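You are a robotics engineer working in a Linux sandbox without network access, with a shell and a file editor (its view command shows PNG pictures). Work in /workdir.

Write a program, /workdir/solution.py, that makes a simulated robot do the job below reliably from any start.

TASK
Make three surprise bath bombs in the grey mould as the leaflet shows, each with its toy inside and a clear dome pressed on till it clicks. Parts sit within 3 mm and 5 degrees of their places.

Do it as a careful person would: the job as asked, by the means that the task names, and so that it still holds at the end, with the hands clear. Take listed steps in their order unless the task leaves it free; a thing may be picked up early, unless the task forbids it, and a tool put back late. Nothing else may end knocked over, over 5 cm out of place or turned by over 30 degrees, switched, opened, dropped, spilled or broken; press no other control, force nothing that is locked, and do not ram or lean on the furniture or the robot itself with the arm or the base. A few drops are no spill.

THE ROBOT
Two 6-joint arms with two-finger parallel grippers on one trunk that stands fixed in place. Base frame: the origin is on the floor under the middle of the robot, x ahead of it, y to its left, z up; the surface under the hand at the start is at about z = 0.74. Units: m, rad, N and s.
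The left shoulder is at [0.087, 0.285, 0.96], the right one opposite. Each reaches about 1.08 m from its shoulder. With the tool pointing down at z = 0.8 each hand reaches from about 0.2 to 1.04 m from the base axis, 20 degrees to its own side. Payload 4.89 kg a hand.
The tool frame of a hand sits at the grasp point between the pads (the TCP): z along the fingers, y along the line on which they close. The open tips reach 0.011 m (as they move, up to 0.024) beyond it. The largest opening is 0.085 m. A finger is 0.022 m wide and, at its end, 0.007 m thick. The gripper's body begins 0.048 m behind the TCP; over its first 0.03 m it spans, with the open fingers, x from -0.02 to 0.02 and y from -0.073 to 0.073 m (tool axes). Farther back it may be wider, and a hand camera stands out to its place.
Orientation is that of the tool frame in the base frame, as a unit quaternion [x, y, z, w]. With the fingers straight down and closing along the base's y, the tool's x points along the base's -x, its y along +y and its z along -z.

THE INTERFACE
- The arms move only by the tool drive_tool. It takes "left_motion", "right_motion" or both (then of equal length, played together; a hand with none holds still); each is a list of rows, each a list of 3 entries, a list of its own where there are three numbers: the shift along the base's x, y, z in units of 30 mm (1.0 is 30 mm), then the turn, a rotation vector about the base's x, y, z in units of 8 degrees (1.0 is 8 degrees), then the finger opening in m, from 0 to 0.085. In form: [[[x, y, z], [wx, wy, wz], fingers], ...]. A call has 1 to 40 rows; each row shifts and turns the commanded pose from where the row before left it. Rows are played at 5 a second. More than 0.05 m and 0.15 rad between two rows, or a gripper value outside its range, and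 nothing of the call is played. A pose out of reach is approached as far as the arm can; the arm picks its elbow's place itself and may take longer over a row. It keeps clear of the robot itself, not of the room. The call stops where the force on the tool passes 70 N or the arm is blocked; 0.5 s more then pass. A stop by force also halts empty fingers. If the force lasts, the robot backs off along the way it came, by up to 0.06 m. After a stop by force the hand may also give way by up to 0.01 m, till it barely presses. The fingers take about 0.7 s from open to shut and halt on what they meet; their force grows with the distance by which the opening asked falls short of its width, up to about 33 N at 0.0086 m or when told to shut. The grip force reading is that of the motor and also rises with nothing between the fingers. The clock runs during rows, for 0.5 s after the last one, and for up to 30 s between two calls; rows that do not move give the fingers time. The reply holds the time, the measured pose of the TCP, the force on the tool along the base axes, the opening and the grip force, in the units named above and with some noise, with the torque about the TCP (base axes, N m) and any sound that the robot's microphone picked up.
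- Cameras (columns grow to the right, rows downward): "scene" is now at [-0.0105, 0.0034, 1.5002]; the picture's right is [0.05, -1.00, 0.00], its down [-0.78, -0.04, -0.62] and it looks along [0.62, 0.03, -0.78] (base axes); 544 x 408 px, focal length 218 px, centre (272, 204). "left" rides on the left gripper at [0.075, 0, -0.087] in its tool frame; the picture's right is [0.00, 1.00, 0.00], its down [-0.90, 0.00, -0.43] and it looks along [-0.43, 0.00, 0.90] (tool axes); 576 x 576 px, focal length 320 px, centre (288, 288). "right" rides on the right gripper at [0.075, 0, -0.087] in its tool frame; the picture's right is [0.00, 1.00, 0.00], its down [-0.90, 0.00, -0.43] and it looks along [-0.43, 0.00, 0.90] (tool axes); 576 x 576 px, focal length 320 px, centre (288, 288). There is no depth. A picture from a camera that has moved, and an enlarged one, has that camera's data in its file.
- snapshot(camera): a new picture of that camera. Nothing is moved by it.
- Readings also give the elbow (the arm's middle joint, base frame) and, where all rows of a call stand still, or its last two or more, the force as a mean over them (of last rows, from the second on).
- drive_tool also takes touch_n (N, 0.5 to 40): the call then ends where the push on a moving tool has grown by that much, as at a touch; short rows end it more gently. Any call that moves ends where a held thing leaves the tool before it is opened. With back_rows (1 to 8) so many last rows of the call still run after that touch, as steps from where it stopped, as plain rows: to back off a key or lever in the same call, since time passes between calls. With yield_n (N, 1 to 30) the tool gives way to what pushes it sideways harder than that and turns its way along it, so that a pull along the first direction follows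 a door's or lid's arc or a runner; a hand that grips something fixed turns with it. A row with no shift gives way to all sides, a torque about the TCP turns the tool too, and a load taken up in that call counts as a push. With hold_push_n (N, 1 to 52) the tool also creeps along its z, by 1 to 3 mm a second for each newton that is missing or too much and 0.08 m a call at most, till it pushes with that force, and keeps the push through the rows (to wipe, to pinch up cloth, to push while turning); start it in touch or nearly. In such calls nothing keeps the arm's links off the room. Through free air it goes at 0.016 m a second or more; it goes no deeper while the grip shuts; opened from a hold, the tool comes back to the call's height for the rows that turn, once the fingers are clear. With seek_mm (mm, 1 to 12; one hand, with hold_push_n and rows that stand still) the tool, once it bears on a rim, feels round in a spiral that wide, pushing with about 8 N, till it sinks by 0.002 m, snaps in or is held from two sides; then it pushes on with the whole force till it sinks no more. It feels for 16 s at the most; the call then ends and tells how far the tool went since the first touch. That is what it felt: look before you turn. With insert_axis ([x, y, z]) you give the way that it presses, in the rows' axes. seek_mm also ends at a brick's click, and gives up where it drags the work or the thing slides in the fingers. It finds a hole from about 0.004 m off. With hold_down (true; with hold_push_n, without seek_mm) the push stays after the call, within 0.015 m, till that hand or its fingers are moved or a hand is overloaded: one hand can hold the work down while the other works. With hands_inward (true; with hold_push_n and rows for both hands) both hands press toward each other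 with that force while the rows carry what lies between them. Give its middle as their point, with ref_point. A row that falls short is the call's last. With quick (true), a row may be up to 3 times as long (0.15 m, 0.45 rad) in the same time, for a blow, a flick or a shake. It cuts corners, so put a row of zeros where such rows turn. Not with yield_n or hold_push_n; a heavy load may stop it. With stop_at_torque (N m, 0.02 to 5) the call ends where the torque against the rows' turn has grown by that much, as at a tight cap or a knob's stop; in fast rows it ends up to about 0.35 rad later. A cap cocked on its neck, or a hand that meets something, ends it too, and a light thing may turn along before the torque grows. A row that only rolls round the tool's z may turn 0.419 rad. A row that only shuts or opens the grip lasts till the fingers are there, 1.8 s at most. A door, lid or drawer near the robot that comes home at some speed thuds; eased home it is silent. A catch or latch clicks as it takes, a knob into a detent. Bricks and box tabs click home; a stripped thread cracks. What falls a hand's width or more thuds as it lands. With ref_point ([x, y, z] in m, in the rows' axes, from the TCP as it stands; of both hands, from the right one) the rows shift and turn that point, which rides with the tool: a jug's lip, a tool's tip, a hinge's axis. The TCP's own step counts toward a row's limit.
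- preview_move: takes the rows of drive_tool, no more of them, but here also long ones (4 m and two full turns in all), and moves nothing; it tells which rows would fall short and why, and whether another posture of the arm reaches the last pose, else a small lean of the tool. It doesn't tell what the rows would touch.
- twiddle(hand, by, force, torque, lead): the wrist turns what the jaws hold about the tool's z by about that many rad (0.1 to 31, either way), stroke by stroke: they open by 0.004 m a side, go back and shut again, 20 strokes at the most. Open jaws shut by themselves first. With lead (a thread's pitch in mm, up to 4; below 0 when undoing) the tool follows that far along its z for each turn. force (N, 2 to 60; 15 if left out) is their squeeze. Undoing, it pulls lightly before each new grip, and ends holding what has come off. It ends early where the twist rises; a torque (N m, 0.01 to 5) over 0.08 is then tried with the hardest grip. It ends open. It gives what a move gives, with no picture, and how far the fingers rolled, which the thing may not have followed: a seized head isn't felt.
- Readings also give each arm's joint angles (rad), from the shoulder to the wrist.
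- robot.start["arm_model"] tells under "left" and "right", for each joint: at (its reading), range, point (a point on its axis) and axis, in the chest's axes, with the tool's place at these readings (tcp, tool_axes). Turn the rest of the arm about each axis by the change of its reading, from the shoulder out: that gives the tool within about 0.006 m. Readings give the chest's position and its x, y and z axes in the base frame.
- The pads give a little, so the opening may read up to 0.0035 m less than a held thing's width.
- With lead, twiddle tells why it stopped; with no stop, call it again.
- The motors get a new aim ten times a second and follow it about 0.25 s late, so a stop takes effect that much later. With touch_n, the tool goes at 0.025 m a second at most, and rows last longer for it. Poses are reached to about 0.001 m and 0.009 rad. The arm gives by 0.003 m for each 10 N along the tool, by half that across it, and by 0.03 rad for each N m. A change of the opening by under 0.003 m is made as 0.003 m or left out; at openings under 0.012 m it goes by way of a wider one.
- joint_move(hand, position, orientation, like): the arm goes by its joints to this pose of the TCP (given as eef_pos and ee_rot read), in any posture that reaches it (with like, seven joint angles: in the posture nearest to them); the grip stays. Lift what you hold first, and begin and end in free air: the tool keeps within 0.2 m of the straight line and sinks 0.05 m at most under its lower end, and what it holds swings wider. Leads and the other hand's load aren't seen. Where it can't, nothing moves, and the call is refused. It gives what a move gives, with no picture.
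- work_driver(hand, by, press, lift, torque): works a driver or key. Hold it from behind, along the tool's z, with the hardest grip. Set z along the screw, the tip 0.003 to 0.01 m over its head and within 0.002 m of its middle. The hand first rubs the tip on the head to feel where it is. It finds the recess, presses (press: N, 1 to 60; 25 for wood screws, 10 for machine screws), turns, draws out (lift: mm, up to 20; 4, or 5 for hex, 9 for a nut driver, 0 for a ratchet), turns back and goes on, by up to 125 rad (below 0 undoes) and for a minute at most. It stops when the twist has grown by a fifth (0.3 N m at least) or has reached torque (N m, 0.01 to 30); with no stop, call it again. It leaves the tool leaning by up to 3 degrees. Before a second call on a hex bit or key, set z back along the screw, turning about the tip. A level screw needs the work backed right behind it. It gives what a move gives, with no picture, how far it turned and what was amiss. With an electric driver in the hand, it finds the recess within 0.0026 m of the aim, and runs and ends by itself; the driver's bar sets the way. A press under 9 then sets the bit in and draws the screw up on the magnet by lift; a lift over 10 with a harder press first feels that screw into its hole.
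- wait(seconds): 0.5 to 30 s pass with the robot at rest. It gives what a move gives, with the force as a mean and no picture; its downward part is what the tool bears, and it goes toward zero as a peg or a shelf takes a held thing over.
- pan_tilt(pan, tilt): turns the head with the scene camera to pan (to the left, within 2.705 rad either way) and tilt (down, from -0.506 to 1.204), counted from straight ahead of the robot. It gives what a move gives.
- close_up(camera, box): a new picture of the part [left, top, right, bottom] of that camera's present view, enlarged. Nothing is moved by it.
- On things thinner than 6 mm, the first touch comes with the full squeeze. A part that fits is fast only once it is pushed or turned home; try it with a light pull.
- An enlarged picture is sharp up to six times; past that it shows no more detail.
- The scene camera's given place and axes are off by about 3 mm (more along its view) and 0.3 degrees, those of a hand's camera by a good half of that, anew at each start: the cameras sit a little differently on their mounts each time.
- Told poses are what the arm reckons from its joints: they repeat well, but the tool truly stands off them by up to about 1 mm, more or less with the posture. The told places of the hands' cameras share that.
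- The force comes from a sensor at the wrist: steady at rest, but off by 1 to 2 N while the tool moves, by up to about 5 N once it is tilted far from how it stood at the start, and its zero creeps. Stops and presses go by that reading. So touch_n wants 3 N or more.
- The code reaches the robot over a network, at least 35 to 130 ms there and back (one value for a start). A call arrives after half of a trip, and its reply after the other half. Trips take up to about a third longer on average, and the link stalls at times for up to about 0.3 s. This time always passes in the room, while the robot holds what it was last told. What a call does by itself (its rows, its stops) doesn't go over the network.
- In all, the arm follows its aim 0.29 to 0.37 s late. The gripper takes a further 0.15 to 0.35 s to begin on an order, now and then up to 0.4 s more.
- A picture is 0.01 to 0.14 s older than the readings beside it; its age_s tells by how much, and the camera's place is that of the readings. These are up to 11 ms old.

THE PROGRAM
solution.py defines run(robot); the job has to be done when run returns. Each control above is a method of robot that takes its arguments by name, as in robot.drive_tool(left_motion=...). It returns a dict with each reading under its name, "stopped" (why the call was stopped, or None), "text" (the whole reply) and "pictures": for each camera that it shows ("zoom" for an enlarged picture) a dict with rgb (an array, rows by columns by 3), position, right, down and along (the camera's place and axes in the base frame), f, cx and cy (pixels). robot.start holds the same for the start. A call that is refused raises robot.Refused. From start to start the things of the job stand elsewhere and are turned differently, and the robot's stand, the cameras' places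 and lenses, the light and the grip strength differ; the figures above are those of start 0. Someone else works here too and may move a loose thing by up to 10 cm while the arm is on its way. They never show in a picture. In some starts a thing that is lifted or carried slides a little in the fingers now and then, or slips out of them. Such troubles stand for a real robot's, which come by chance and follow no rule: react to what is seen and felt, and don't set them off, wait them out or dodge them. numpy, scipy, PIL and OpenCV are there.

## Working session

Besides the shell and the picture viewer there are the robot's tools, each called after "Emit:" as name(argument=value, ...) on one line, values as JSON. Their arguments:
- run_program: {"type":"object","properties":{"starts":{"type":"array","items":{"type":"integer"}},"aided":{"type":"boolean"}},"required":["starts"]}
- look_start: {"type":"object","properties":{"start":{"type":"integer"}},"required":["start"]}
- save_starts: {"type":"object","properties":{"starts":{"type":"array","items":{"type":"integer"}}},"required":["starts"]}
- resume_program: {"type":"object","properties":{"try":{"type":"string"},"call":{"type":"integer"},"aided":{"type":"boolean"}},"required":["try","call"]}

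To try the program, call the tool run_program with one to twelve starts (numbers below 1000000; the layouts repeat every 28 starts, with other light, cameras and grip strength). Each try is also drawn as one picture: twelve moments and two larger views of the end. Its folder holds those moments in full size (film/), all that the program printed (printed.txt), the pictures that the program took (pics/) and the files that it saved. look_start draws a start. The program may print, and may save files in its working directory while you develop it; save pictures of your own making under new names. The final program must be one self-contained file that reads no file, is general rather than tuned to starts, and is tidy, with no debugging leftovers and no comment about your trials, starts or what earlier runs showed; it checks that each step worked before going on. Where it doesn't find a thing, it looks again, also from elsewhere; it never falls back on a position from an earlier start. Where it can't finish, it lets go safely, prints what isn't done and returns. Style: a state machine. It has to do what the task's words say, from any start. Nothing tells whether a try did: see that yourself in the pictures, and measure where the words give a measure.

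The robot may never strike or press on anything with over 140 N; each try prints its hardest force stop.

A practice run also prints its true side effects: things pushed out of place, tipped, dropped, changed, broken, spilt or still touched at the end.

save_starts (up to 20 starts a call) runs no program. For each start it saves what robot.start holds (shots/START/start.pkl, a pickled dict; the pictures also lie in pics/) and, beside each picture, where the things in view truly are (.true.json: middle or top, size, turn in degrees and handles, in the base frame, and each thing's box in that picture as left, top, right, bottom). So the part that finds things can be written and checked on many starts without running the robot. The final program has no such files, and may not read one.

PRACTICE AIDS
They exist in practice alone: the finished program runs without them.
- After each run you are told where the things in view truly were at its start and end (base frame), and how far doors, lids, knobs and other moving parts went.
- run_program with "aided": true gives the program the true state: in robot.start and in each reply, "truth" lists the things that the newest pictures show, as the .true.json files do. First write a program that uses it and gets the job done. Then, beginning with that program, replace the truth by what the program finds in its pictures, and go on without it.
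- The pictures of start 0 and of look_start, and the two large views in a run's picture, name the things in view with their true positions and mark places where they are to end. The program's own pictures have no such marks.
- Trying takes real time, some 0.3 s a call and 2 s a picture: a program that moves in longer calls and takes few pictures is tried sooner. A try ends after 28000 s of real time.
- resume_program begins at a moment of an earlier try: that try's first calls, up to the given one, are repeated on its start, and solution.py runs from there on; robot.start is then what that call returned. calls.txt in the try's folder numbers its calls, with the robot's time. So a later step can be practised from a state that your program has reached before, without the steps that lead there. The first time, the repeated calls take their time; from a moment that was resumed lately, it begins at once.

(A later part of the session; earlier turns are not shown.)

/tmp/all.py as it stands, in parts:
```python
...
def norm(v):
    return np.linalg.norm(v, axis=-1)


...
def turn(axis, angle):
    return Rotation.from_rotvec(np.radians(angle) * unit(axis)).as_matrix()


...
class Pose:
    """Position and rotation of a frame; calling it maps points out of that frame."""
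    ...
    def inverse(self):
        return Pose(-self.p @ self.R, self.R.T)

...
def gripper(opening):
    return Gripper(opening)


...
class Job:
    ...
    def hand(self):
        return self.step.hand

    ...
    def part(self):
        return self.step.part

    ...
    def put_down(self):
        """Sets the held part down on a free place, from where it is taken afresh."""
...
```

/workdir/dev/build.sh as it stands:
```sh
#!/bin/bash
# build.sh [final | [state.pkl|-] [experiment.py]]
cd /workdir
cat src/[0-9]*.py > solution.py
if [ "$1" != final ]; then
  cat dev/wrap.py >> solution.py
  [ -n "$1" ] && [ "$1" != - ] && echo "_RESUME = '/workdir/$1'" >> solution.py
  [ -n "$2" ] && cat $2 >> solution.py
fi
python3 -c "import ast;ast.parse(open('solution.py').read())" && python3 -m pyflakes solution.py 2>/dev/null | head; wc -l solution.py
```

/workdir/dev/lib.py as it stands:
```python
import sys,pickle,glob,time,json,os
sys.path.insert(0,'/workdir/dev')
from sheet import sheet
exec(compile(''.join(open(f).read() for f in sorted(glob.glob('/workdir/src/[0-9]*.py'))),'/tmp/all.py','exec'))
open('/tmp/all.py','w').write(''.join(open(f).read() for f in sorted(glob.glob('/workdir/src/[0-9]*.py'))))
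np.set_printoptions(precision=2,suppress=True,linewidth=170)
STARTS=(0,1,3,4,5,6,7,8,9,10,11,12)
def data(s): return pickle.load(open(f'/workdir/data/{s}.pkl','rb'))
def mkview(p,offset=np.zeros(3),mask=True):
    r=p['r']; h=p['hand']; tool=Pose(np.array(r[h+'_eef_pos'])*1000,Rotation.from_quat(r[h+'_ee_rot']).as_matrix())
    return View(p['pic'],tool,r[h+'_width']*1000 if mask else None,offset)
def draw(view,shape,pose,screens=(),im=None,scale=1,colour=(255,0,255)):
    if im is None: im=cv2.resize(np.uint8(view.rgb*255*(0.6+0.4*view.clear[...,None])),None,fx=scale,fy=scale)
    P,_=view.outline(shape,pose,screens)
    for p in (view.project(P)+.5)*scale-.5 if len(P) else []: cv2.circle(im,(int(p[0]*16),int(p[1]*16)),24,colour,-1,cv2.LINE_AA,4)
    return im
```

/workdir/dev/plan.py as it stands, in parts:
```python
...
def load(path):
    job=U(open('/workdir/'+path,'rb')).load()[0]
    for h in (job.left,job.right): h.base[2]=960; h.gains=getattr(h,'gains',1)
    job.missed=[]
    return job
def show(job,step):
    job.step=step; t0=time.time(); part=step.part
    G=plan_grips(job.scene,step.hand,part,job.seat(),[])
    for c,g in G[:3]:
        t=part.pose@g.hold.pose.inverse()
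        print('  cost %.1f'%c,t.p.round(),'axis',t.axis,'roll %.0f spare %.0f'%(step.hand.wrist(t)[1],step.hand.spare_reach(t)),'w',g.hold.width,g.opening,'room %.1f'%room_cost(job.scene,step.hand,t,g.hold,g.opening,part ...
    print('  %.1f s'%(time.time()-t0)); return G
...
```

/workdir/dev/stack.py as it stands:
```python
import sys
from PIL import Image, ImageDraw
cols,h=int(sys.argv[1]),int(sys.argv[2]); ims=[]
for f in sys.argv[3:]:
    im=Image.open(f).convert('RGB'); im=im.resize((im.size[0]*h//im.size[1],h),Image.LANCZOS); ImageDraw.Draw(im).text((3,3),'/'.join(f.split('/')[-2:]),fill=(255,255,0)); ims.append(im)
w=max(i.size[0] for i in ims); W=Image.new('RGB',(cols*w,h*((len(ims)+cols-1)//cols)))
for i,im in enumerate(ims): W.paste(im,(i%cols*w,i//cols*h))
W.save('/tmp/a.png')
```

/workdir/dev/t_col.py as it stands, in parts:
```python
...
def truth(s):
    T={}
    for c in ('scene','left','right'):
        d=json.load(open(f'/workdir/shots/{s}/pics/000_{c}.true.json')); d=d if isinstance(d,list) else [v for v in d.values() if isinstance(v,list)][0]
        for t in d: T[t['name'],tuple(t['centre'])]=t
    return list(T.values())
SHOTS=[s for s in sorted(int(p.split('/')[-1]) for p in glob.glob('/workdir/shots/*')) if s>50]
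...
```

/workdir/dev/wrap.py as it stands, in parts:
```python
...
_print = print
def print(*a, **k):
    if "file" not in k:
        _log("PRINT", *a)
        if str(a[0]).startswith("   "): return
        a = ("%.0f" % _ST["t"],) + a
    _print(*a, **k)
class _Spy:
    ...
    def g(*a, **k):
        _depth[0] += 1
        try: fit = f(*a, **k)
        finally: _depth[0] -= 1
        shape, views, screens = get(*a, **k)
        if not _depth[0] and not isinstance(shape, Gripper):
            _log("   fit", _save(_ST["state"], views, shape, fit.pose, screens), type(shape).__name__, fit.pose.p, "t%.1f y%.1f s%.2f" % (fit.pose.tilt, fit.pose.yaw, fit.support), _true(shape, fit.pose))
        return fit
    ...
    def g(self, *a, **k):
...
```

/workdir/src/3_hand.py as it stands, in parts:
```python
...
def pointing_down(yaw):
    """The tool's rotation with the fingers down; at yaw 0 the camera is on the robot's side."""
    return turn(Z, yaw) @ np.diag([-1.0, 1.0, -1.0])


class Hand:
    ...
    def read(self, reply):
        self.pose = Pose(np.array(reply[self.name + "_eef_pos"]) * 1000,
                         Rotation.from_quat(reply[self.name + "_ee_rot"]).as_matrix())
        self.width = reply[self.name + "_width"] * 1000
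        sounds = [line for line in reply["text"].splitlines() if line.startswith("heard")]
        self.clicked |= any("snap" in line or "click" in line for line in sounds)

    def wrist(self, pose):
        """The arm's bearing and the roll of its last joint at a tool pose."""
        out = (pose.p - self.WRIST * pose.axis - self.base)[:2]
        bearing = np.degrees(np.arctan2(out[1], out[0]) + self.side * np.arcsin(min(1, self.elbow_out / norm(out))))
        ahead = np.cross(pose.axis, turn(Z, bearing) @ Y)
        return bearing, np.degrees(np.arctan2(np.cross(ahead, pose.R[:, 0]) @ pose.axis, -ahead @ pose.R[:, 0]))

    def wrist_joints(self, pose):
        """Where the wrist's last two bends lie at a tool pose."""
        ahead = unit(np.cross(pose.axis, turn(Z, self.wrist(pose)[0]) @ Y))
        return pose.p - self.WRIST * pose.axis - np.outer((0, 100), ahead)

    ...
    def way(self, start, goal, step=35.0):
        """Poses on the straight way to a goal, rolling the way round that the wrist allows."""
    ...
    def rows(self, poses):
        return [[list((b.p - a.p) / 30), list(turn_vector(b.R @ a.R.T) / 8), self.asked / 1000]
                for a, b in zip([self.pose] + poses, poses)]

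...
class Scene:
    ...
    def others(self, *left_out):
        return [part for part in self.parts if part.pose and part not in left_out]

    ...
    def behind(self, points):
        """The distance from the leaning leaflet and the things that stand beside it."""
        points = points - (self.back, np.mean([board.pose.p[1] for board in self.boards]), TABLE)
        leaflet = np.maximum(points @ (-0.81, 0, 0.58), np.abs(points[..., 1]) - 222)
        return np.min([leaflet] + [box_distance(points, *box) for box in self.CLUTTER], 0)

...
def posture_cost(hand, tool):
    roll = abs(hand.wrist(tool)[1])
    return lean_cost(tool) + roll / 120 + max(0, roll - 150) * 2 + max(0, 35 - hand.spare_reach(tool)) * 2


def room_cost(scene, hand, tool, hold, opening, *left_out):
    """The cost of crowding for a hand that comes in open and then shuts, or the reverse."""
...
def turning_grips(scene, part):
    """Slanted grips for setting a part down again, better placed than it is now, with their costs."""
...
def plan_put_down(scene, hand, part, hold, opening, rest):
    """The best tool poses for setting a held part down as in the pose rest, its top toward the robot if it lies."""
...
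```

Emit:
run_program(starts=[67,68,84,88,119,144,202,87], aided=true)

```text
start 67: the program ran to its end; ended at 785 s after 388 calls; force stops 0; side effects: none; picture: runs/037_start67/film.png
truly, at the start (base frame, m): three cup mould middle [0.714, -0.009, 0.749], turned -91.0 degrees; lower shell middle [0.593, 0.196, 0.761], turned 79.0 degrees; tiny toy duck middle [0.589, -0.405, 0.758], turned -57.0 degrees; upper shell middle [0.741, 0.276, 0.759], turned -30.0 degrees; lower shell middle [0.625, 0.37, 0.761], turned -90.0 degrees; tiny toy fish middle [0.781, -0.262, 0.75], turned -69.0 degrees; upper shell middle [0.694, 0.182, 0.759], turned 8.0 degrees; lower shell middle [0.574, 0.278, 0.761], turned -69.0 degrees; tiny toy frog middle [0.586, -0.14, 0.75], turned -175.0 degrees; upper shell middle [0.715, 0.37, 0.759], turned -90.0 degrees; mould dome middle [0.656, -0.187, 0.773], turned -6.0 degrees; mould dome middle [0.71, -0.305, 0.773], turned -90.0 degrees; mould dome middle [0.606, -0.328, 0.773], turned -177.0 degrees; toy and dome board middle [0.67, -0.305, 0.744], turned -90.0 degrees; kitchen scale tare button middle [0.817, 0.39, 0.759], slid to -0.0 (shut 0.0, open 0.002); shell board middle [0.67, 0.285, 0.744], turned -90.0 degrees
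truly, at the end (base frame, m): three cup mould middle [0.711, -0.01, 0.749], turned -91.0 degrees; lower shell middle [0.719, 0.071, 0.761], turned 79.0 degrees; upper shell middle [0.72, 0.072, 0.783], turned -47.0 degrees; lower shell middle [0.717, -0.009, 0.761], turned -120.0 degrees; upper shell middle [0.717, -0.009, 0.783], turned 7.0 degrees; lower shell middle [0.715, -0.089, 0.761], turned -97.0 degrees; upper shell middle [0.716, -0.09, 0.783], turned -121.0 degrees; mould dome middle [0.719, 0.07, 0.777], turned 12.0 degrees; mould dome middle [0.715, -0.09, 0.777], turned -55.0 degrees; mould dome middle [0.717, -0.01, 0.777], turned -144.0 degrees; toy and dome board middle [0.67, -0.305, 0.744], turned -90.0 degrees; shell board middle [0.67, 0.285, 0.744], turned -90.0 degrees
truly, parts that move: kitchen scale tare button slides from 0 (shut) to 2 (open) mm: -0 at the start, -0 to -0 on the way, -0 at the end
785 All three bath bombs are made.
real 508 s

start 68: the program ran to its end; ended at 828 s after 416 calls; force stops 0; side effects: none; picture: runs/037_start68/film.png
truly, at the start (base frame, m): three cup mould middle [0.704, -0.102, 0.749], turned -84.0 degrees; lower shell middle [0.634, 0.081, 0.761], turned -156.0 degrees; upper shell middle [0.715, 0.185, 0.759], turned -90.0 degrees; lower shell middle [0.577, 0.283, 0.761], turned -162.0 degrees; tiny toy fish middle [0.546, -0.512, 0.748], turned 95.0 degrees; upper shell middle [0.734, 0.123, 0.759], turned -3.0 degrees; lower shell middle [0.603, 0.187, 0.761], turned -84.0 degrees; tiny toy frog middle [0.696, -0.34, 0.758], turned 109.0 degrees; upper shell middle [0.715, 0.27, 0.759], turned -90.0 degrees; mould dome middle [0.585, -0.249, 0.769], turned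 140.0 degrees; mould dome middle [0.601, -0.384, 0.773], turned 99.0 degrees; mould dome middle [0.648, -0.503, 0.773], turned 98.0 degrees; shell board middle [0.67, 0.185, 0.744], turned -90.0 degrees; toy and dome board middle [0.67, -0.405, 0.744], turned -90.0 degrees; kitchen scale tare button middle [0.817, 0.29, 0.759], slid to -0.0 (shut 0.0, open 0.002)
truly, at the end (base frame, m): three cup mould middle [0.701, -0.102, 0.749], turned -83.0 degrees; lower shell middle [0.698, -0.022, 0.761], turned -166.0 degrees; upper shell middle [0.698, -0.022, 0.783], turned -85.0 degrees; lower shell middle [0.708, -0.102, 0.761], turned 176.0 degrees; upper shell middle [0.708, -0.101, 0.783], turned -13.0 degrees; lower shell middle [0.717, -0.182, 0.761], turned -108.0 degrees; upper shell middle [0.716, -0.182, 0.783], turned -128.0 degrees; mould dome middle [0.697, -0.022, 0.777], turned 170.0 degrees; mould dome middle [0.716, -0.181, 0.777], turned 145.0 degrees; mould dome middle [0.707, -0.101, 0.777], turned 143.0 degrees; toy and dome board middle [0.67, -0.405, 0.744], turned -90.0 degrees
truly, parts that move: kitchen scale tare button slides from 0 (shut) to 2 (open) mm: -0 at the start, -0 to -0 on the way, -0 at the end
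348 fish: it slipped out
828 All three bath bombs are made.
real 560 s

start 84: the program ran to its end; ended at 677 s after 417 calls; force stops 0; side effects: none; picture: runs/037_start84/film.png
truly, at the start (base frame, m): three cup mould middle [0.651, -0.006, 0.749], turned -86.0 degrees; lower shell middle [0.542, 0.122, 0.754], turned -133.0 degrees; tiny toy duck middle [0.626, -0.146, 0.752], turned -80.0 degrees; upper shell middle [0.681, 0.301, 0.759], turned -163.0 degrees; lower shell middle [0.564, 0.36, 0.761], turned -87.0 degrees; tiny toy fish middle [0.717, -0.272, 0.758], turned -16.0 degrees; upper shell middle [0.645, 0.227, 0.759], turned 24.0 degrees; lower shell middle [0.567, 0.2, 0.761], turned 35.0 degrees; tiny toy frog middle [0.647, -0.382, 0.758], turned -95.0 degrees; upper shell middle [0.689, 0.373, 0.759], turned 169.0 degrees; mould dome middle [0.539, -0.143, 0.769], turned -153.0 degrees; mould dome middle [0.551, -0.294, 0.773], turned -121.0 degrees; mould dome middle [0.701, -0.407, 0.773], turned -7.0 degrees; measuring jug middle [0.815, -0.425, 0.812], turned -90.0 degrees; toy and dome board middle [0.62, -0.305, 0.744], turned -90.0 degrees; shell board middle [0.613, 0.277, 0.744], turned -87.0 degrees
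truly, at the end (base frame, m): three cup mould middle [0.651, -0.006, 0.749], turned -86.0 degrees; upper shell middle [0.654, 0.075, 0.783], turned 154.0 degrees; upper shell middle [0.656, -0.005, 0.783], turned -2.0 degrees; lower shell middle [0.663, -0.085, 0.761], turned 21.0 degrees; tiny toy frog middle [0.663, -0.084, 0.77], turned -117.0 degrees; upper shell middle [0.537, 0.478, 0.752], turned -155.0 degrees; mould dome middle [0.539, -0.143, 0.769], turned -153.0 degrees; mould dome middle [0.551, -0.294, 0.773], turned -121.0 degrees; mould dome middle [0.701, -0.407, 0.773], turned -7.0 degrees; toy and dome board middle [0.62, -0.305, 0.744], turned -90.0 degrees; shell board middle [0.613, 0.277, 0.744], turned -87.0 degrees
truly, parts that move: kitchen scale tare button slides from 0 (shut) to 2 (open) mm: -0 at the start, -0 to -0 on the way, -0 at the end
605 purple upper shell: it slipped out
642 purple upper shell: no place to set it down
642 purple upper shell: no place to set it down
642 purple upper shell: no place to set it down
642 purple upper shell: no place to set it down
642 purple upper shell: no place to set it down
642 purple upper shell: no place to set it down
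642 purple upper shell: no place to set it down
642 purple upper shell: no place to set it down
642 purple upper shell: no place to set it down
642 purple upper shell: no place to set it down
642 purple upper shell: no place to set it down
642 purple upper shell: no place to set it down
642 purple upper shell: no place to set it down
677 Not done: purple upper shell, dome for the pink cup, dome for the blue cup, dome for the green cup
real 418 s

start 88: the program ran to its end; ended at 737 s after 364 calls; force stops 0; side effects: none; picture: runs/037_start88/film.png
truly, at the start (base frame, m): three cup mould middle [0.657, -0.004, 0.749], turned 119.0 degrees; lower shell middle [0.625, 0.2, 0.761], turned -90.0 degrees; tiny toy duck middle [0.731, -0.186, 0.758], turned -117.0 degrees; upper shell middle [0.763, 0.271, 0.759], turned 35.0 degrees; lower shell middle [0.59, 0.382, 0.761], turned 62.0 degrees; tiny toy fish middle [0.645, -0.253, 0.758], turned -2.0 degrees; upper shell middle [0.715, 0.2, 0.759], turned -90.0 degrees; lower shell middle [0.674, 0.293, 0.761], turned 67.0 degrees; tiny toy frog middle [0.566, -0.217, 0.758], turned 116.0 degrees; upper shell middle [0.703, 0.378, 0.759], turned 148.0 degrees; mould dome middle [0.539, -0.286, 0.768], turned -105.0 degrees; mould dome middle [0.751, -0.316, 0.773], turned -91.0 degrees; mould dome middle [0.702, -0.391, 0.773], turned -91.0 degrees; shell board middle [0.67, 0.285, 0.744], turned -90.0 degrees; kitchen scale tare button middle [0.817, 0.39, 0.759], slid to -0.0 (shut 0.0, open 0.002); toy and dome board middle [0.664, -0.303, 0.744], turned -91.0 degrees
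truly, at the end (base frame, m): three cup mould middle [0.657, -0.004, 0.749], turned 119.0 degrees; lower shell middle [0.691, -0.078, 0.761], turned -121.0 degrees; upper shell middle [0.691, -0.078, 0.783], turned 6.0 degrees; lower shell middle [0.652, -0.007, 0.761], turned 16.0 degrees; upper shell middle [0.652, -0.007, 0.783], turned -120.0 degrees; lower shell middle [0.614, 0.062, 0.761], turned 47.0 degrees; upper shell middle [0.615, 0.062, 0.783], turned 116.0 degrees; mould dome middle [0.652, -0.007, 0.777], turned -114.0 degrees; mould dome middle [0.614, 0.063, 0.777], turned -47.0 degrees; mould dome middle [0.69, -0.078, 0.777], turned -50.0 degrees; toy and dome board middle [0.664, -0.303, 0.744], turned -91.0 degrees; shell board middle [0.67, 0.285, 0.744], turned -90.0 degrees
truly, parts that move: kitchen scale tare button slides from 0 (shut) to 2 (open) mm: -0 at the start, -0 to -0 on the way, -0 at the end
737 All three bath bombs are made.
real 473 s

start 119: the program ran to its end; ended at 1348 s after 659 calls; force stops 0; side effects: none; picture: runs/037_start119/film.png
truly, at the start (base frame, m): three cup mould middle [0.673, -0.053, 0.749], turned 82.0 degrees; lower shell middle [0.576, 0.15, 0.761], turned -103.0 degrees; tiny toy duck middle [0.587, -0.361, 0.758], turned 134.0 degrees; upper shell middle [0.683, 0.22, 0.759], turned -19.0 degrees; lower shell middle [0.625, 0.32, 0.761], turned -90.0 degrees; tiny toy fish middle [0.603, -0.308, 0.758], turned 10.0 degrees; upper shell middle [0.715, 0.15, 0.759], turned -90.0 degrees; lower shell middle [0.592, 0.232, 0.761], turned 167.0 degrees; tiny toy frog middle [0.561, -0.284, 0.758], turned 114.0 degrees; upper shell middle [0.727, 0.306, 0.759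], turned -144.0 degrees; mould dome middle [0.676, -0.243, 0.773], turned -39.0 degrees; mould dome middle [0.672, -0.341, 0.773], turned -51.0 degrees; mould dome middle [0.707, -0.444, 0.773], turned -171.0 degrees; shell board middle [0.67, 0.235, 0.744], turned -90.0 degrees; kitchen scale tare button middle [0.817, 0.34, 0.759], slid to -0.0 (shut 0.0, open 0.002); toy and dome board middle [0.656, -0.354, 0.744], turned -92.0 degrees
truly, at the end (base frame, m): three cup mould middle [0.671, -0.054, 0.749], turned 82.0 degrees; lower shell middle [0.654, -0.132, 0.761], turned -127.0 degrees; upper shell middle [0.654, -0.132, 0.783], turned -53.0 degrees; lower shell middle [0.666, -0.053, 0.761], turned -112.0 degrees; upper shell middle [0.667, -0.053, 0.783], turned -97.0 degrees; lower shell middle [0.678, 0.028, 0.761], turned 142.0 degrees; upper shell middle [0.679, 0.028, 0.783], turned -167.0 degrees; mould dome middle [0.709, 0.149, 0.773], turned -12.0 degrees; mould dome middle [0.588, -0.001, 0.765], turned -19.0 degrees; mould dome middle [0.654, -0.132, 0.778], turned -136.0 degrees; toy and dome board middle [0.656, -0.354, 0.744], turned -92.0 degrees
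truly, parts that move: kitchen scale tare button slides from 0 (shut) to 2 (open) mm: -0 at the start, -0 to -0 on the way, -0 at the end
552 dome for the pink cup: the white upper shell is not in its place
656 dome for the pink cup: it does not sit right
789 dome for the pink cup: it does not go in
878 dome for the pink cup: it does not go in
969 dome for the pink cup: it does not go in
1037 dome for the blue cup: not found
1090 dome for the blue cup: not found
1160 dome for the blue cup: the yellow upper shell is not in its place
1245 dome for the green cup: not found
1293 dome for the green cup: not found
1341 dome for the green cup: not found
1348 Not done: dome for the pink cup, dome for the blue cup, dome for the green cup
real 958 s

start 144: the program ran to its end; ended at 889 s after 443 calls; force stops 0; side effects: none; picture: runs/037_start144/film.png
truly, at the start (base frame, m): three cup mould middle [0.657, -0.004, 0.749], turned 119.0 degrees; lower shell middle [0.625, 0.2, 0.761], turned -90.0 degrees; tiny toy duck middle [0.731, -0.186, 0.758], turned -117.0 degrees; upper shell middle [0.763, 0.271, 0.759], turned 35.0 degrees; lower shell middle [0.59, 0.382, 0.761], turned 62.0 degrees; tiny toy fish middle [0.645, -0.253, 0.758], turned -2.0 degrees; upper shell middle [0.715, 0.2, 0.759], turned -90.0 degrees; lower shell middle [0.674, 0.293, 0.761], turned 67.0 degrees; tiny toy frog middle [0.566, -0.217, 0.758], turned 116.0 degrees; upper shell middle [0.703, 0.378, 0.759], turned 148.0 degrees; mould dome middle [0.539, -0.286, 0.768], turned -105.0 degrees; mould dome middle [0.751, -0.316, 0.773], turned -91.0 degrees; mould dome middle [0.702, -0.391, 0.773], turned -91.0 degrees; shell board middle [0.67, 0.285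, 0.744], turned -90.0 degrees; toy and dome board middle [0.664, -0.303, 0.744], turned -91.0 degrees; kitchen scale tare button middle [0.817, 0.39, 0.759], slid to -0.0 (shut 0.0, open 0.002)
truly, at the end (base frame, m): three cup mould middle [0.661, -0.008, 0.749], turned 118.0 degrees; lower shell middle [0.693, -0.081, 0.761], turned -106.0 degrees; upper shell middle [0.692, -0.081, 0.783], turned 5.0 degrees; lower shell middle [0.655, -0.01, 0.761], turned 16.0 degrees; upper shell middle [0.654, -0.009, 0.783], turned -107.0 degrees; lower shell middle [0.618, 0.061, 0.761], turned 85.0 degrees; upper shell middle [0.618, 0.061, 0.783], turned 119.0 degrees; mould dome middle [0.693, -0.081, 0.777], turned -112.0 degrees; mould dome middle [0.618, 0.06, 0.777], turned 21.0 degrees; toy and dome board middle [0.664, -0.303, 0.744], turned -91.0 degrees; shell board middle [0.67, 0.285, 0.744], turned -90.0 degrees
truly, parts that move: kitchen scale tare button slides from 0 (shut) to 2 (open) mm: -0 at the start, -0 to -0 on the way, -0 at the end
169 green lower shell: the grip missed
271 duck: it slipped out
481 white upper shell: it slipped out
822 dome for the green cup: the mould has been moved
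889 All three bath bombs are made.
real 572 s

start 202: the program ran to its end; ended at 702 s after 334 calls; force stops 0; side effects: none; picture: runs/037_start202/film.png
truly, at the start (base frame, m): three cup mould middle [0.64, 0.09, 0.749], turned -90.0 degrees; lower shell middle [0.531, 0.304, 0.761], turned 117.0 degrees; tiny toy duck middle [0.645, -0.055, 0.752], turned 90.0 degrees; upper shell middle [0.665, 0.385, 0.759], turned -90.0 degrees; lower shell middle [0.511, 0.486, 0.758], turned 70.0 degrees; tiny toy fish middle [0.561, -0.097, 0.758], turned 4.0 degrees; upper shell middle [0.676, 0.256, 0.759], turned -173.0 degrees; lower shell middle [0.525, 0.217, 0.754], turned 143.0 degrees; upper shell middle [0.612, 0.451, 0.759], turned -106.0 degrees; mould dome middle [0.67, -0.152, 0.773], turned 55.0 degrees; mould dome middle [0.542, -0.157, 0.773], turned 179.0 degrees; mould dome middle [0.65, -0.299, 0.773], turned -89.0 degrees; toy and dome board middle [0.609, -0.212, 0.744], turned -89.0 degrees; shell board middle [0.62, 0.385, 0.744], turned -90.0 degrees; measuring jug middle [0.815, -0.325, 0.812], turned -90.0 degrees; kitchen scale tare button middle [0.767, 0.49, 0.759], slid to -0.0 (shut 0.0, open 0.002)
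truly, at the end (base frame, m): three cup mould middle [0.639, 0.09, 0.749], turned -90.0 degrees; lower shell middle [0.645, 0.171, 0.761], turned 103.0 degrees; upper shell middle [0.646, 0.171, 0.783], turned -121.0 degrees; lower shell middle [0.645, 0.091, 0.761], turned 20.0 degrees; upper shell middle [0.646, 0.091, 0.783], turned 177.0 degrees; lower shell middle [0.645, 0.011, 0.761], turned 126.0 degrees; upper shell middle [0.612, 0.451, 0.759], turned -106.0 degrees; mould dome middle [0.67, -0.152, 0.773], turned 55.0 degrees; mould dome middle [0.645, 0.17, 0.777], turned -164.0 degrees; mould dome middle [0.645, 0.09, 0.777], turned -63.0 degrees; shell board middle [0.62, 0.385, 0.744], turned -90.0 degrees; toy and dome board middle [0.609, -0.212, 0.744], turned -89.0 degrees
truly, parts that move: kitchen scale tare button slides from 0 (shut) to 2 (open) mm: -0 at the start, -0 to -0 on the way, -0 at the end
395 frog: no room for the hand
404 frog: no room for the hand
412 frog: no room for the hand
420 frog: no room for the hand
428 frog: no room for the hand
436 frog: no room for the hand
444 frog: no room for the hand
702 Not done: frog, purple upper shell, dome for the green cup
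real 455 s

start 87: the program ran to its end; ended at 889 s after 422 calls; force stops 0; side effects: none; picture: runs/037_start87/film.png
truly, at the start (base frame, m): three cup mould middle [0.629, -0.038, 0.749], turned -90.0 degrees; lower shell middle [0.567, 0.164, 0.761], turned -92.0 degrees; tiny toy duck middle [0.561, -0.415, 0.758], turned 27.0 degrees; upper shell middle [0.707, 0.25, 0.759], turned -126.0 degrees; lower shell middle [0.557, 0.317, 0.761], turned -101.0 degrees; tiny toy fish middle [0.5, -0.458, 0.748], turned 144.0 degrees; upper shell middle [0.665, 0.154, 0.759], turned 75.0 degrees; lower shell middle [0.57, 0.249, 0.761], turned -92.0 degrees; tiny toy frog middle [0.711, -0.441, 0.758], turned 113.0 degrees; upper shell middle [0.663, 0.331, 0.759], turned -92.0 degrees; mould dome middle [0.537, -0.29, 0.773], turned -41.0 degrees; mould dome middle [0.677, -0.36, 0.773], turned 58.0 degrees; mould dome middle [0.669, -0.245, 0.773], turned 172.0 degrees; shell board middle [0.615, 0.247, 0.744], turned -92.0 degrees; kitchen scale tare button middle [0.767, 0.34, 0.759], slid to -0.0 (shut 0.0, open 0.002); leaflet middle [0.832, -0.06, 0.873], turned -90.0 degrees
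truly, at the end (base frame, m): three cup mould middle [0.626, -0.04, 0.749], turned -90.0 degrees; lower shell middle [0.633, 0.04, 0.761], turned -90.0 degrees; upper shell middle [0.632, 0.041, 0.783], turned -136.0 degrees; lower shell middle [0.631, -0.04, 0.761], turned -148.0 degrees; upper shell middle [0.631, -0.04, 0.783], turned 60.0 degrees; lower shell middle [0.631, -0.12, 0.761], turned -121.0 degrees; upper shell middle [0.631, -0.12, 0.783], turned -121.0 degrees; mould dome middle [0.632, -0.12, 0.777], turned -17.0 degrees; mould dome middle [0.632, -0.04, 0.777], turned 98.0 degrees; mould dome middle [0.632, 0.04, 0.777], turned -166.0 degrees; toy and dome board middle [0.616, -0.364, 0.744], turned -89.0 degrees; shell board middle [0.615, 0.247, 0.744], turned -92.0 degrees
truly, parts that move: kitchen scale tare button slides from 0 (shut) to 2 (open) mm: -0 at the start, -0 to -0 on the way, -0 at the end
119 blue lower shell: the grip missed
889 All three bath bombs are made.
real 602 s
```

```bash
cd /workdir; grep -B3 -A22 "slipped" runs/037_start84/log.txt | cut -c1-170; grep -A3 -m1 "LOCATE frog" runs/037_start202/log.txt; ls runs/037_start84/*.pkl runs/037_start202/*.pkl runs/037_start119/*.pkl | tr '\n' ' ' | sed 's/runs\/037_start//g;s/.pkl//g;s/state_//g'
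```

```text
 590 #287    tool [688.  372.9 771.2] lean 0 roll 7 open 62 width 48 room 0.0 
 602 #292 AIM purple upper shell w 47.6
 605 #293    drive [689.2 298.8 837.1] F [0.7, 0.1, -0.6] w 44.1 stopped in row 9 (left hand): the held thing left the tool; the commanded pose is now the measured one 
 605 #293 PRINT purple upper shell: it slipped out
 605 #293 RECOVER purple upper shell w 44.1
 605 #293 LOCATE purple upper shell w 44.1
 605 #293 SEARCH purple upper shell w 44.1
 620 #300    fit f078 Round [536.6 478.2 764.1] t179.7 y-179.7 s0.82 err [-0.4  0.2  0.1] true t180 y-155.0
 620 #300 APPROACH purple upper shell w 85.1
 629 #304    fit f079 Round [536.7 478.3 764.1] t179.7 y179.6 s0.83 err [-0.2  0.3  0.1] true t180 y-155.0
 629 #304 GRASP purple upper shell w 85.1
 629 #304    tool [546.9 481.2 765.7] lean 60 roll -3 open 60 width 48 room 0.0 turning
 642 #309 PUT_DOWN purple upper shell w 47.3
 642 #317 PRINT purple upper shell: no place to set it down
 642 #317 RECOVER purple upper shell w 47.3
 642 #317 PUT_DOWN purple upper shell w 47.3
 642 #325 PRINT purple upper shell: no place to set it down
 642 #325 RECOVER purple upper shell w 47.3
 642 #325 PUT_DOWN purple upper shell w 47.3
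 642 #333 PRINT purple upper shell: no place to set it down
 642 #333 RECOVER purple upper shell w 47.3
 642 #333 PUT_DOWN purple upper shell w 47.3
 642 #341 PRINT purple upper shell: no place to set it down
 642 #341 RECOVER purple upper shell w 47.3
 642 #341 PUT_DOWN purple upper shell w 47.3
 642 #349 PRINT purple upper shell: no place to set it down
 386 #183 LOCATE frog w 85.1
 395 #187    fit f048 Toy [ 727.9 -281.4  750.2] t91.7 y66.4 s0.95 err [0.2 0.5 0.9] true t92 y102.0
 395 #187 APPROACH frog w 85.1
 395 #188 PRINT frog: no room for the hand
119/124 119/163 119/188 119/214 119/23 119/239 119/264 119/287 119/292 119/321 119/400 119/462 119/48 119/524 119/543 119/561 119/597 119/602 119/622 119/640 119/658 119/73 119/98 202/118 202/158 202/183 202/188 202/193 202/198 202/203 202/208 202/213 202/218 202/23 202/244 202/269 202/295 202/300 202/328 202/333 202/48 202/73 202/98 84/118 84/138 84/178 84/203 84/228 84/23 84/254 84/279 84/293 84/48 84/73 84/98 
```

```bash
cd /workdir; sed -n '/LOCATE dome/,$p' runs/037_start119/log.txt | cut -c1-150 | head -70
```

```text
 523 #265 LOCATE dome for the pink cup w 85.2
 531 #269    fit f081 Round [ 707.3 -443.3  748.3] t0.2 y0.9 s0.93 err [0.2 0.6 0.8] true t0 y-171.0
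 531 #269 APPROACH dome for the pink cup w 85.2
 535 #273    fit f082 Round [ 707.4 -443.4  747.5] t0.0 y0.9 s0.89 err [0.4 0.6 0. ] true t0 y-171.0
 535 #273 GRASP dome for the pink cup w 85.2
 535 #273    tool [ 707.4 -443.4  779.5] lean 0 roll -0 open 69 width 55 room 0.0 
 546 #278 AIM dome for the pink cup w 54.4
 552 #280    fit f083 Mould [672.3 -51.1 740. ] t0.0 y81.7 s0.98 err [-0.7  1.9 -0.3] true t0 y82.0
 552 #281    fit f084 Round [ 682.8 -119.8  812.2] t1.2 y36.8 s0.64 err [ 1.2  1.9 -1.3] true t1 y-136.0
 552 #281    fit f085 Round [ 674.9 -120.4  815.6] t19.3 y36.5 s0.46 err [1.1 3.9 0.7] true t1 y-136.0
 552 #281    fit f086 Round [ 688.5 -118.8  817.2] t22.8 y37.1 s0.52 err [-2.8 -0.1  1.7] true t1 y-136.0
 552 #281    fit f087 Round [ 682.9 -119.8  812. ] t1.2 y36.9 s0.65 err [ 1.3  1.8 -1.5] true t1 y-136.0
 552 #281    fit f088 Round [ 683.  -119.9  809. ] t19.5 y36.3 s0.56 err [ 9.  5. -6.] true t1 y-136.0
 552 #281    fit f089 Round [ 691.9 -119.5  814.9] t22.8 y31.3 s0.47 err [ 0.2  1.1 -0.6] true t1 y-136.0
 552 #281    fit f090 Round [ 685.7 -118.7  809.7] t2.9 y36.0 s0.65 err [ 4.9  3.5 -3.8] true t1 y-136.0
 552 #281    fit f091 Round [ 679.7 -120.8  810.3] t22.5 y36.0 s0.45 err [ 7.   4.1 -5.1] true t1 y-136.0
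 552 #281    fit f092 Round [ 691.3 -119.5  812.8] t19.0 y34.6 s0.49 err [ 1.3  0.4 -2.1] true t1 y-136.0
 552 #281    fit f093 Round [ 682.  -120.   813.1] t0.9 y36.5 s0.64 err [ 0.2  1.7 -0.4] true t1 y-136.0
 552 #281    fit f094 Round [ 655.1 -129.6  771.5] t0.0 y51.6 s0.40 err [-0.9  0.4  0.5] true t0 y-54.0
 552 #281 PRINT dome for the pink cup: the white upper shell is not in its place
 552 #281 RECOVER dome for the pink cup w 54.4
 552 #281 PUT_DOWN dome for the pink cup w 54.4
 560 #284    drive [588.8   0.  777.3] F [0.3, 0.5, -0.4] w 54.4  
 563 #285    drive [588.8  -0.1 773.2] F [1.0, 0.3, 0.0] w 54.4 stopped in row 11 (right hand): the force on the tool changed by as much as was asked;
 572 #288 LOCATE white upper shell w 85.2
 582 #292    fit f095 Round [ 655.3 -130.3  771.6] t0.4 y-0.7 s1.00 err [-0.7 -0.4  0.6] true t0 y-54.0
 582 #292    off [ 0.6 -0.9  0.1] -0.0 0.4 cam [-0.5  2.7  1.7] [('lower', 761, 0), ('upper', 783, 0)]
 589 #293 LOCATE dome for the pink cup w 67.6
 600 #298    fit f096 Round [587.9  -0.  741. ] t0.2 y4.8 s0.85 err [-1.1  0.9  1.5] true t0 y-143.0
 600 #298 APPROACH dome for the pink cup w 85.2
 604 #302    fit f097 Round [588.2  -0.2 740. ] t0.0 y4.8 s0.78 err [-0.8  0.8  0.5] true t0 y-143.0
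 604 #302 GRASP dome for the pink cup w 85.2
 604 #302    tool [588.2  -0.2 772. ] lean 0 roll -7 open 69 width 55 room 0.0 
 616 #307 AIM dome for the pink cup w 53.6
 620 #309    fit f098 Mould [672.3 -51.3 740. ] t0.0 y81.7 s0.93 err [-0.7  1.7 -0.3] true t0 y82.0
 620 #310    fit f099 Round [ 683.1 -118.7  812.4] t0.7 y6.6 s0.67 err [ 0.1  1.  -0.1] true t0 y-141.0
 620 #310    fit f100 Round [ 680.6 -120.   820.6] t18.9 y7.3 s0.52 err [5.3 3.1 6.7] true t0 y-141.0
 620 #310    fit f101 Round [ 690.2 -117.8  815.3] t20.6 y5.8 s0.58 err [-1.5  0.1  1.1] true t0 y-141.0
 620 #310    fit f102 Round [ 688.3 -118.2  809.7] t3.2 y6.0 s0.60 err [ 4.3  2.8 -2.9] true t0 y-141.0
 620 #310    fit f103 Round [ 682.7 -118.9  809.5] t18.4 y6.9 s0.54 err [ 7.2  3.9 -4.3] true t0 y-141.0
 620 #310    fit f104 Round [ 692.  -118.9  813.2] t18.9 y4.4 s0.61 err [ 0.7  0.7 -0.7] true t0 y-141.0
 620 #310    fit f105 Round [ 686.8 -117.2  809.2] t2.5 y6.4 s0.68 err [ 4.9  3.  -3.4] true t0 y-141.0
 620 #310    fit f106 Round [ 681.6 -119.7  810.1] t22.4 y6.5 s0.56 err [ 7.6  4.1 -4.3] true t0 y-141.0
 620 #310    fit f107 Round [ 693.1 -118.8  809.6] t20.9 y8.2 s0.58 err [ 1.5 -2.  -4.5] true t0 y-141.0
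 620 #310    fit f108 Round [ 683.1 -118.7  812.4] t0.6 y6.6 s0.67 err [ 0.1  1.  -0.1] true t0 y-141.0
 620 #310    fit f109 Round [ 655.2 -129.7  771.5] t0.0 y-0.6 s0.47 err [-0.8  0.3  0.5] true t0 y-54.0
 620 #310 SET_IN dome for the pink cup w 53.6
 620 #310    goal [ 654.4 -129.4  785.1] aside [ 0.6 -0.9] lean 0.6 held [-0.4 -0.1 32.5] planned [ 0.   0.  31.9]
 625 #312    drive [ 654.7 -130.8  793.3] F [0.8, -0.4, -0.2] w 53.6  
 629 #313    drive [ 654.5 -128.3  789.1] F [0.7, -0.2, 0.0] w 55.2 stopped in row 15 (right hand): the force on the tool changed by as much as was as
 652 #317 CHECK dome for the pink cup w 67.2
 656 #320    fit f110 Mould [670.7 -52.1 740. ] t0.0 y81.9 s0.80 err [-0.3  1.9 -0.3] true t0 y82.0
 656 #321    fit f111 Round [ 663.8 -128.5  752.2] t1.2 y50.9 s0.38 err [ 9.5  3.1 -0.3] true t0 y-144.0
 656 #321 PRINT dome for the pink cup: it does not sit right
 656 #321 RECOVER dome for the pink cup w 85.2
 656 #321 LOCATE dome for the pink cup w 85.2
 662 #325    fit f112 Round [ 663.6 -125.3  754.9] t23.3 y-1.1 s0.53 err [1.1 1.3 0.4] true t0 y-144.0
 662 #325 LOCATE dome for the pink cup w 85.2
 662 #325 SEARCH dome for the pink cup w 85.2
 720 #343    fit f113 Round [ 672.2 -340.2  748.1] t0.4 y-0.0 s0.86 err [0.  0.7 0.6] true t0 y-51.0
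 720 #343 APPROACH dome for the pink cup w 85.2
 724 #347    fit f114 Round [ 671.9 -340.6  747.5] t0.0 y-0.0 s0.85 err [-0.1  0.4  0. ] true t0 y-51.0
 724 #347 GRASP dome for the pink cup w 85.2
 724 #347    tool [ 671.9 -340.6  779.4] lean 0 roll 5 open 69 width 55 room 0.0 
 736 #352 AIM dome for the pink cup w 54.0
 741 #354    fit f115 Mould [671.1 -52.5 740. ] t0.0 y81.8 s0.89 err [ 0.1  1.5 -0.3] true t0 y82.0
 741 #355    fit f116 Round [ 681.6 -119.4  812.5] t0.6 y22.0 s0.73 err [ 0.4  0.4 -1. ] true t0 y-29.0
 741 #355    fit f117 Round [ 679.3 -120.6  820.1] t18.2 y21.8 s0.56 err [5.8 2.1 5.3] true t0 y-29.0
 741 #355    fit f118 Round [ 687.9 -118.5  817.1] t22.9 y20.3 s0.55 err [-2.7 -1.2  1.6] true t0 y-29.0
 741 #355    fit f119 Round [ 684.9 -117.1  810.9] t3.3 y24.5 s0.61 err [ 3.3  1.6 -2.6] true t0 y-29.0
```

```bash
cd /workdir/runs/037_start119; python3 ../../dev/stack.py 4 440 f081* f083* f093* f094* f110* f111* f112* ../037_start202/f048*
```

```text
(no output)
```

View /tmp/a.png

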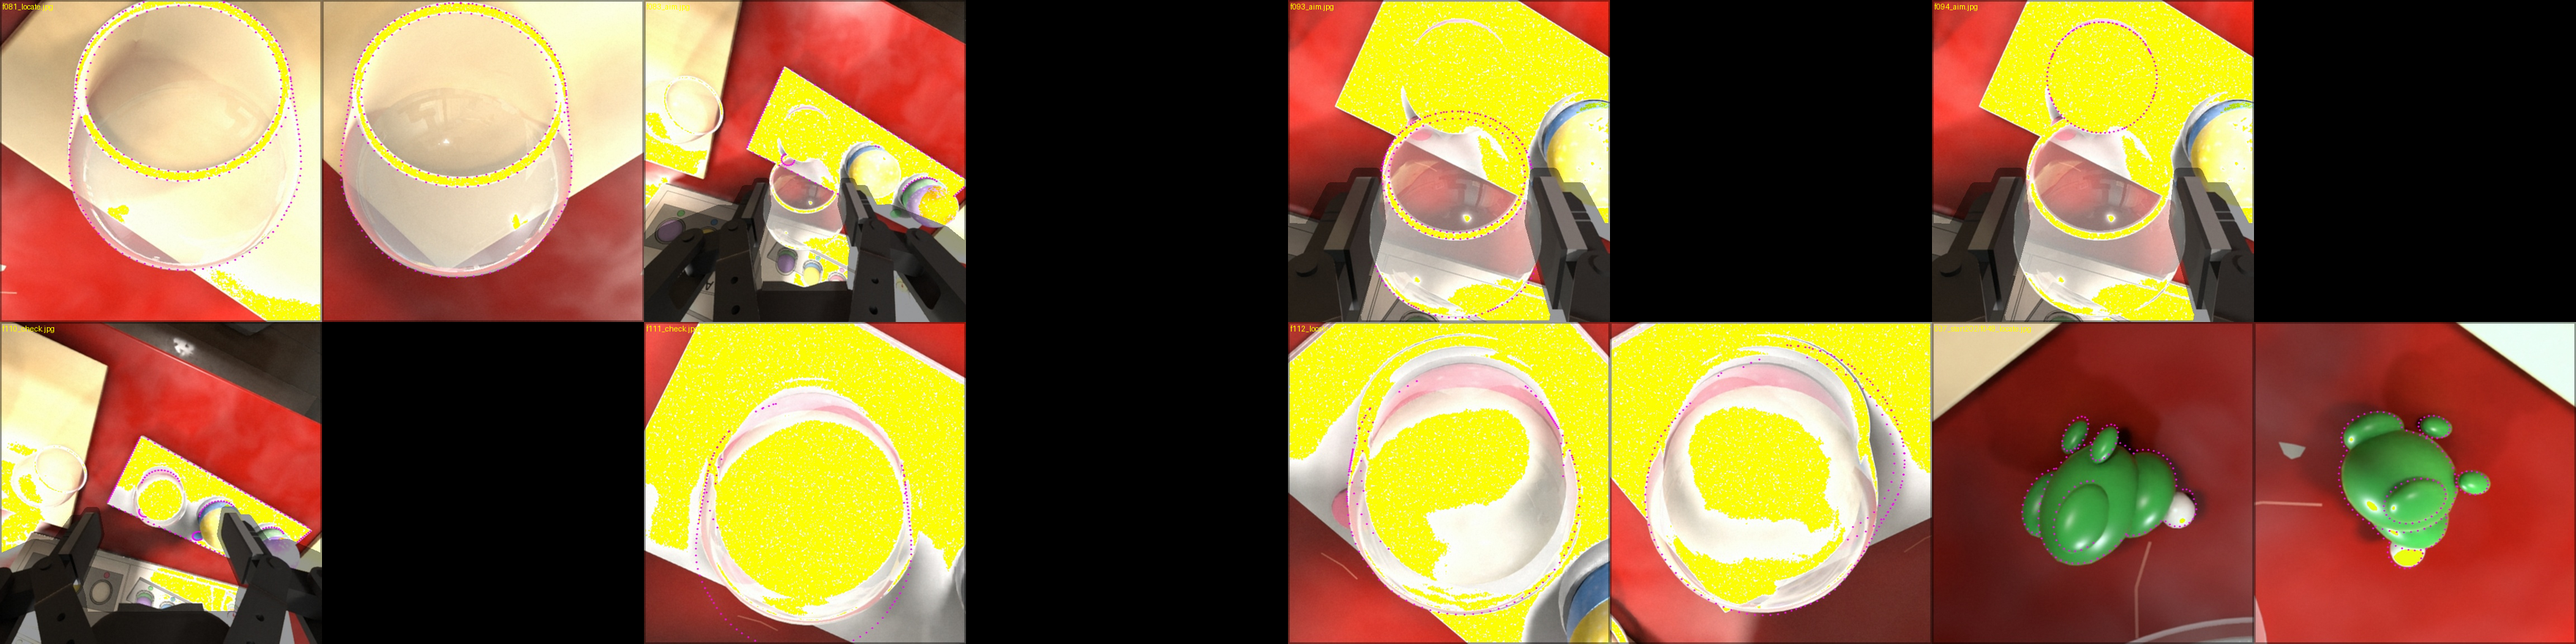

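```bash
cd /workdir/dev; python3 -c "
from t_col import *
for s in SHOTS:
    T=truth(s); J=[t for t in T if 'jug' in t['name']]; B=[t for t in T if 'tare' in t['name']]
    if J and B: print(s,J[0],B[0]); break
print({t['name']:t.get('size') for s in SHOTS for t in truth(s)})
from plan import *
job=load('runs/037_start202/state_188.pkl'); s=job.steps[5]; print(s.part.pose.axis, s.part.centre,job.scene.back,[b.pose.p for b in job.scene.boards],[(p.name,p.centre) for p in job.scene.others() if norm(p.centre-s.part.centre)<100]); G=show(job,s)
job=load('runs/037_start84/state_293.pkl'); s=job.steps[8]; s.part.pose=Pose((536.7,478.3,764.1),turn(X,180)); G=show(job,s); g=G[0][1]
s.hand.pose=s.part.pose@g.hold.pose.inverse()
for c,t in plan_put_down(job.scene,s.hand,s.part,g.hold,g.opening,g.put_down): print(round(c,1),t.p,t.axis,s.hand.wrist(t),len(s.hand.way(s.hand.pose,t)),s.hand.wrist_joints(t).round().tolist())
"; sed -n 309,318p ../runs/037_start84/calls.txt
```

```text
114 {'name': 'measuring jug', 'centre': [0.715, -0.425, 0.812], 'size': [0.173, 0.12, 0.145], 'yaw': -90.0, 'tilt': 0, 'foot_top_z': [0.74, 0.885], 'handles': [[0.715, -0.506, 0.82]], 'box': [0, 182, 163, 345]} {'name': 'kitchen scale tare button', 'centre': [0.667, 0.39, 0.759], 'handles': [[0.667, 0.39, 0.761]], 'moves': 'slides', 'axis': [0.0, 0.0, -1.0], 'now': -0.0, 'shut_open': [0.0, 0.002]}
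{'three cup mould': [0.25, 0.092, 0.018], 'lower shell': [0.048, 0.048, 0.028], 'tiny toy duck': [0.023, 0.017, 0.021], 'upper shell': [0.048, 0.048, 0.024], 'tiny toy fish': [0.023, 0.017, 0.021], 'tiny toy frog': [0.023, 0.017, 0.021], 'mould dome': [0.057, 0.057, 0.051], 'shell board': [0.262, 0.2, 0.008], 'toy and dome board': [0.266, 0.2, 0.008], 'leaflet': [0.42, 0.193, 0.265], 'kitchen scale tare button': None, 'kitchen scale': [0.17, 0.22, 0.018], 'measuring jug': [0.173, 0.12, 0.145], 'lamp head': None}
[ 0.98  0.18 -0.03] [ 737.75 -279.59  749.84] 738.0 [array([619.98, 385.41, 740.  ]), array([ 610.08, -210.81,  740.  ])] [('dome for the blue cup', array([ 652., -299.,  773.])), ('frog', array([ 737.75, -279.59,  749.84]))]
  cost 129.8 [ 738. -279.  775.] axis [ 0. -0. -1.] roll 14 spare 238 w 23.964658458794275 33 room 77.2 down tilt 92
  cost 130.7 [ 738. -280.  775.] axis [ 0. -0. -1.] roll -0 spare 238 w 25.103008592002936 34 room 77.4 down tilt 92
  cost 132.2 [ 737. -281.  775.] axis [ 0. -0. -1.] roll -15 spare 239 w 26.656533501876737 36 room 77.6 down tilt 92
  0.6 s
  cost 31.8 [546. 484. 766.] axis [-0.75 -0.43 -0.5 ] roll 2 spare 195 w 48 60 room 0.0 down tilt 50
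  cost 31.8 [547. 481. 766.] axis [-0.84 -0.22 -0.5 ] roll -3 spare 184 w 48 60 room 0.0 down tilt 50
  cost 31.8 [528. 473. 766.] axis [ 0.75  0.43 -0.5 ] roll 6 spare 559 w 48 60 room 0.0 down tilt 50
  1.5 s
8.1 [522.09 471.39 765.45] [ 0.81  0.47 -0.34] (np.float64(16.229442786834646), np.float64(4.79143864307539)) 18 [[325.0, 358.0, 848.0], [291.0, 348.0, 755.0]]
8.1 [542.09 471.39 765.45] [ 0.81  0.47 -0.34] (np.float64(14.988022228681455), np.float64(5.24054384956316)) 18 [[345.0, 358.0, 848.0], [311.0, 349.0, 755.0]]
8.2 [539.78 480.   765.45] [ 0.94  0.   -0.34] (np.float64(44.441196423254574), np.float64(-18.542119937625127)) 21 [[312.0, 480.0, 848.0], [280.0, 448.0, 759.0]]
8.2 [519.78 480.   765.45] [ 0.94  0.   -0.34] (np.float64(48.37851721190276), np.float64(-21.05349978075615)) 21 [[292.0, 480.0, 848.0], [260.0, 444.0, 761.0]]
8.3 [522.09 441.39 765.45] [ 0.81  0.47 -0.34] (np.float64(9.300099426681564), np.float64(7.363972193625032)) 18 [[325.0, 328.0, 848.0], [289.0, 322.0, 755.0]]
8.3 [542.09 441.39 765.45] [ 0.81  0.47 -0.34] (np.float64(8.60760100221641), np.float64(7.63126334000258)) 18 [[345.0, 328.0, 848.0], [309.0, 322.0, 755.0]]
8.3 [559.78 480.   765.45] [ 0.94  0.   -0.34] (np.float64(41.108979785229984), np.float64(-16.618133481149336)) 21 [[332.0, 480.0, 848.0], [300.0, 451.0, 758.0]]
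8.3 [539.78 450.   765.45] [ 0.94  0.   -0.34] (np.float64(38.567458150989964), np.float64(-15.254367680149388)) 21 [[312.0, 450.0, 848.0], [279.0, 424.0, 758.0]]
309 641.6 s drive_tool
310 642.5 s preview_move
311 642.6 s preview_move
312 642.7 s preview_move
313 642.9 s preview_move
314 643.0 s preview_move
315 643.1 s preview_move
316 643.2 s preview_move
317 643.4 s preview_move
318 644.1 s preview_move
```

```bash
cd /workdir/dev; python3 -c "
from plan import *
job=load('runs/037_start202/state_188.pkl'); s=job.steps[5]; print(s.part.pose.R)
for c,g in turning_grips(job.scene,s.part):
    t=s.part.pose@g.hold.pose.inverse(); print('%.1f'%c,t.axis,g.hold.width,'tilt %.0f posture %.1f room %.1f behind %.1f'%(g.put_down.tilt,posture_cost(s.hand,t),room_cost(job.scene,s.hand,t,g.hold,g.opening,s.part),job.scene.behind(t(gripper(g.opening).cloud)).min()))
"; cat > e6.py <<'E'
def _exp(job):
    job.step = s = job.steps[8]; h = s.hand; h.read(h.robot.start); h.asked = 44
    def pv(goal, n=40):
        return h.robot.preview_move(**{"left_motion": h.rows(h.way(h.pose, goal)[-n:])})["text"]
    for p, lean, yaw in (((522, 471, 765), 70, 30), ((540, 480, 765), 70, 0), ((600, 400, 765), 70, 0), ((600, 400, 765), 70, 90),((540, 480, 900), 70, 0),((540, 480, 900), 0, 0)):
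        for sp in (0, 180):
            R = turn(Z, yaw) @ turn(Y, -lean) @ pointing_down(sp)
            _print(p, lean, yaw, sp, R[:, 2], R[:, 0], h.wrist(Pose(p, R)), pv(Pose(p, R))[:600])
_EXP = _exp
E
cd ..; dev/build.sh runs/037_start84/state_293.pkl dev/e6.py
```

```text
[[-0.17 -0.08  0.98]
 [ 0.81  0.56  0.18]
 [-0.56  0.83 -0.03]]
41.2 [-0.09  0.32 -0.94] 18.8 tilt 28 posture 25.7 room 124.8 behind -42.3
61.6 [-0.09  0.32 -0.94] 18.8 tilt 92 posture 25.7 room 124.8 behind -42.3
61.6 [-0.09  0.32 -0.94] 18.8 tilt 92 posture 0.8 room 118.4 behind -40.0
1757 solution.py
```

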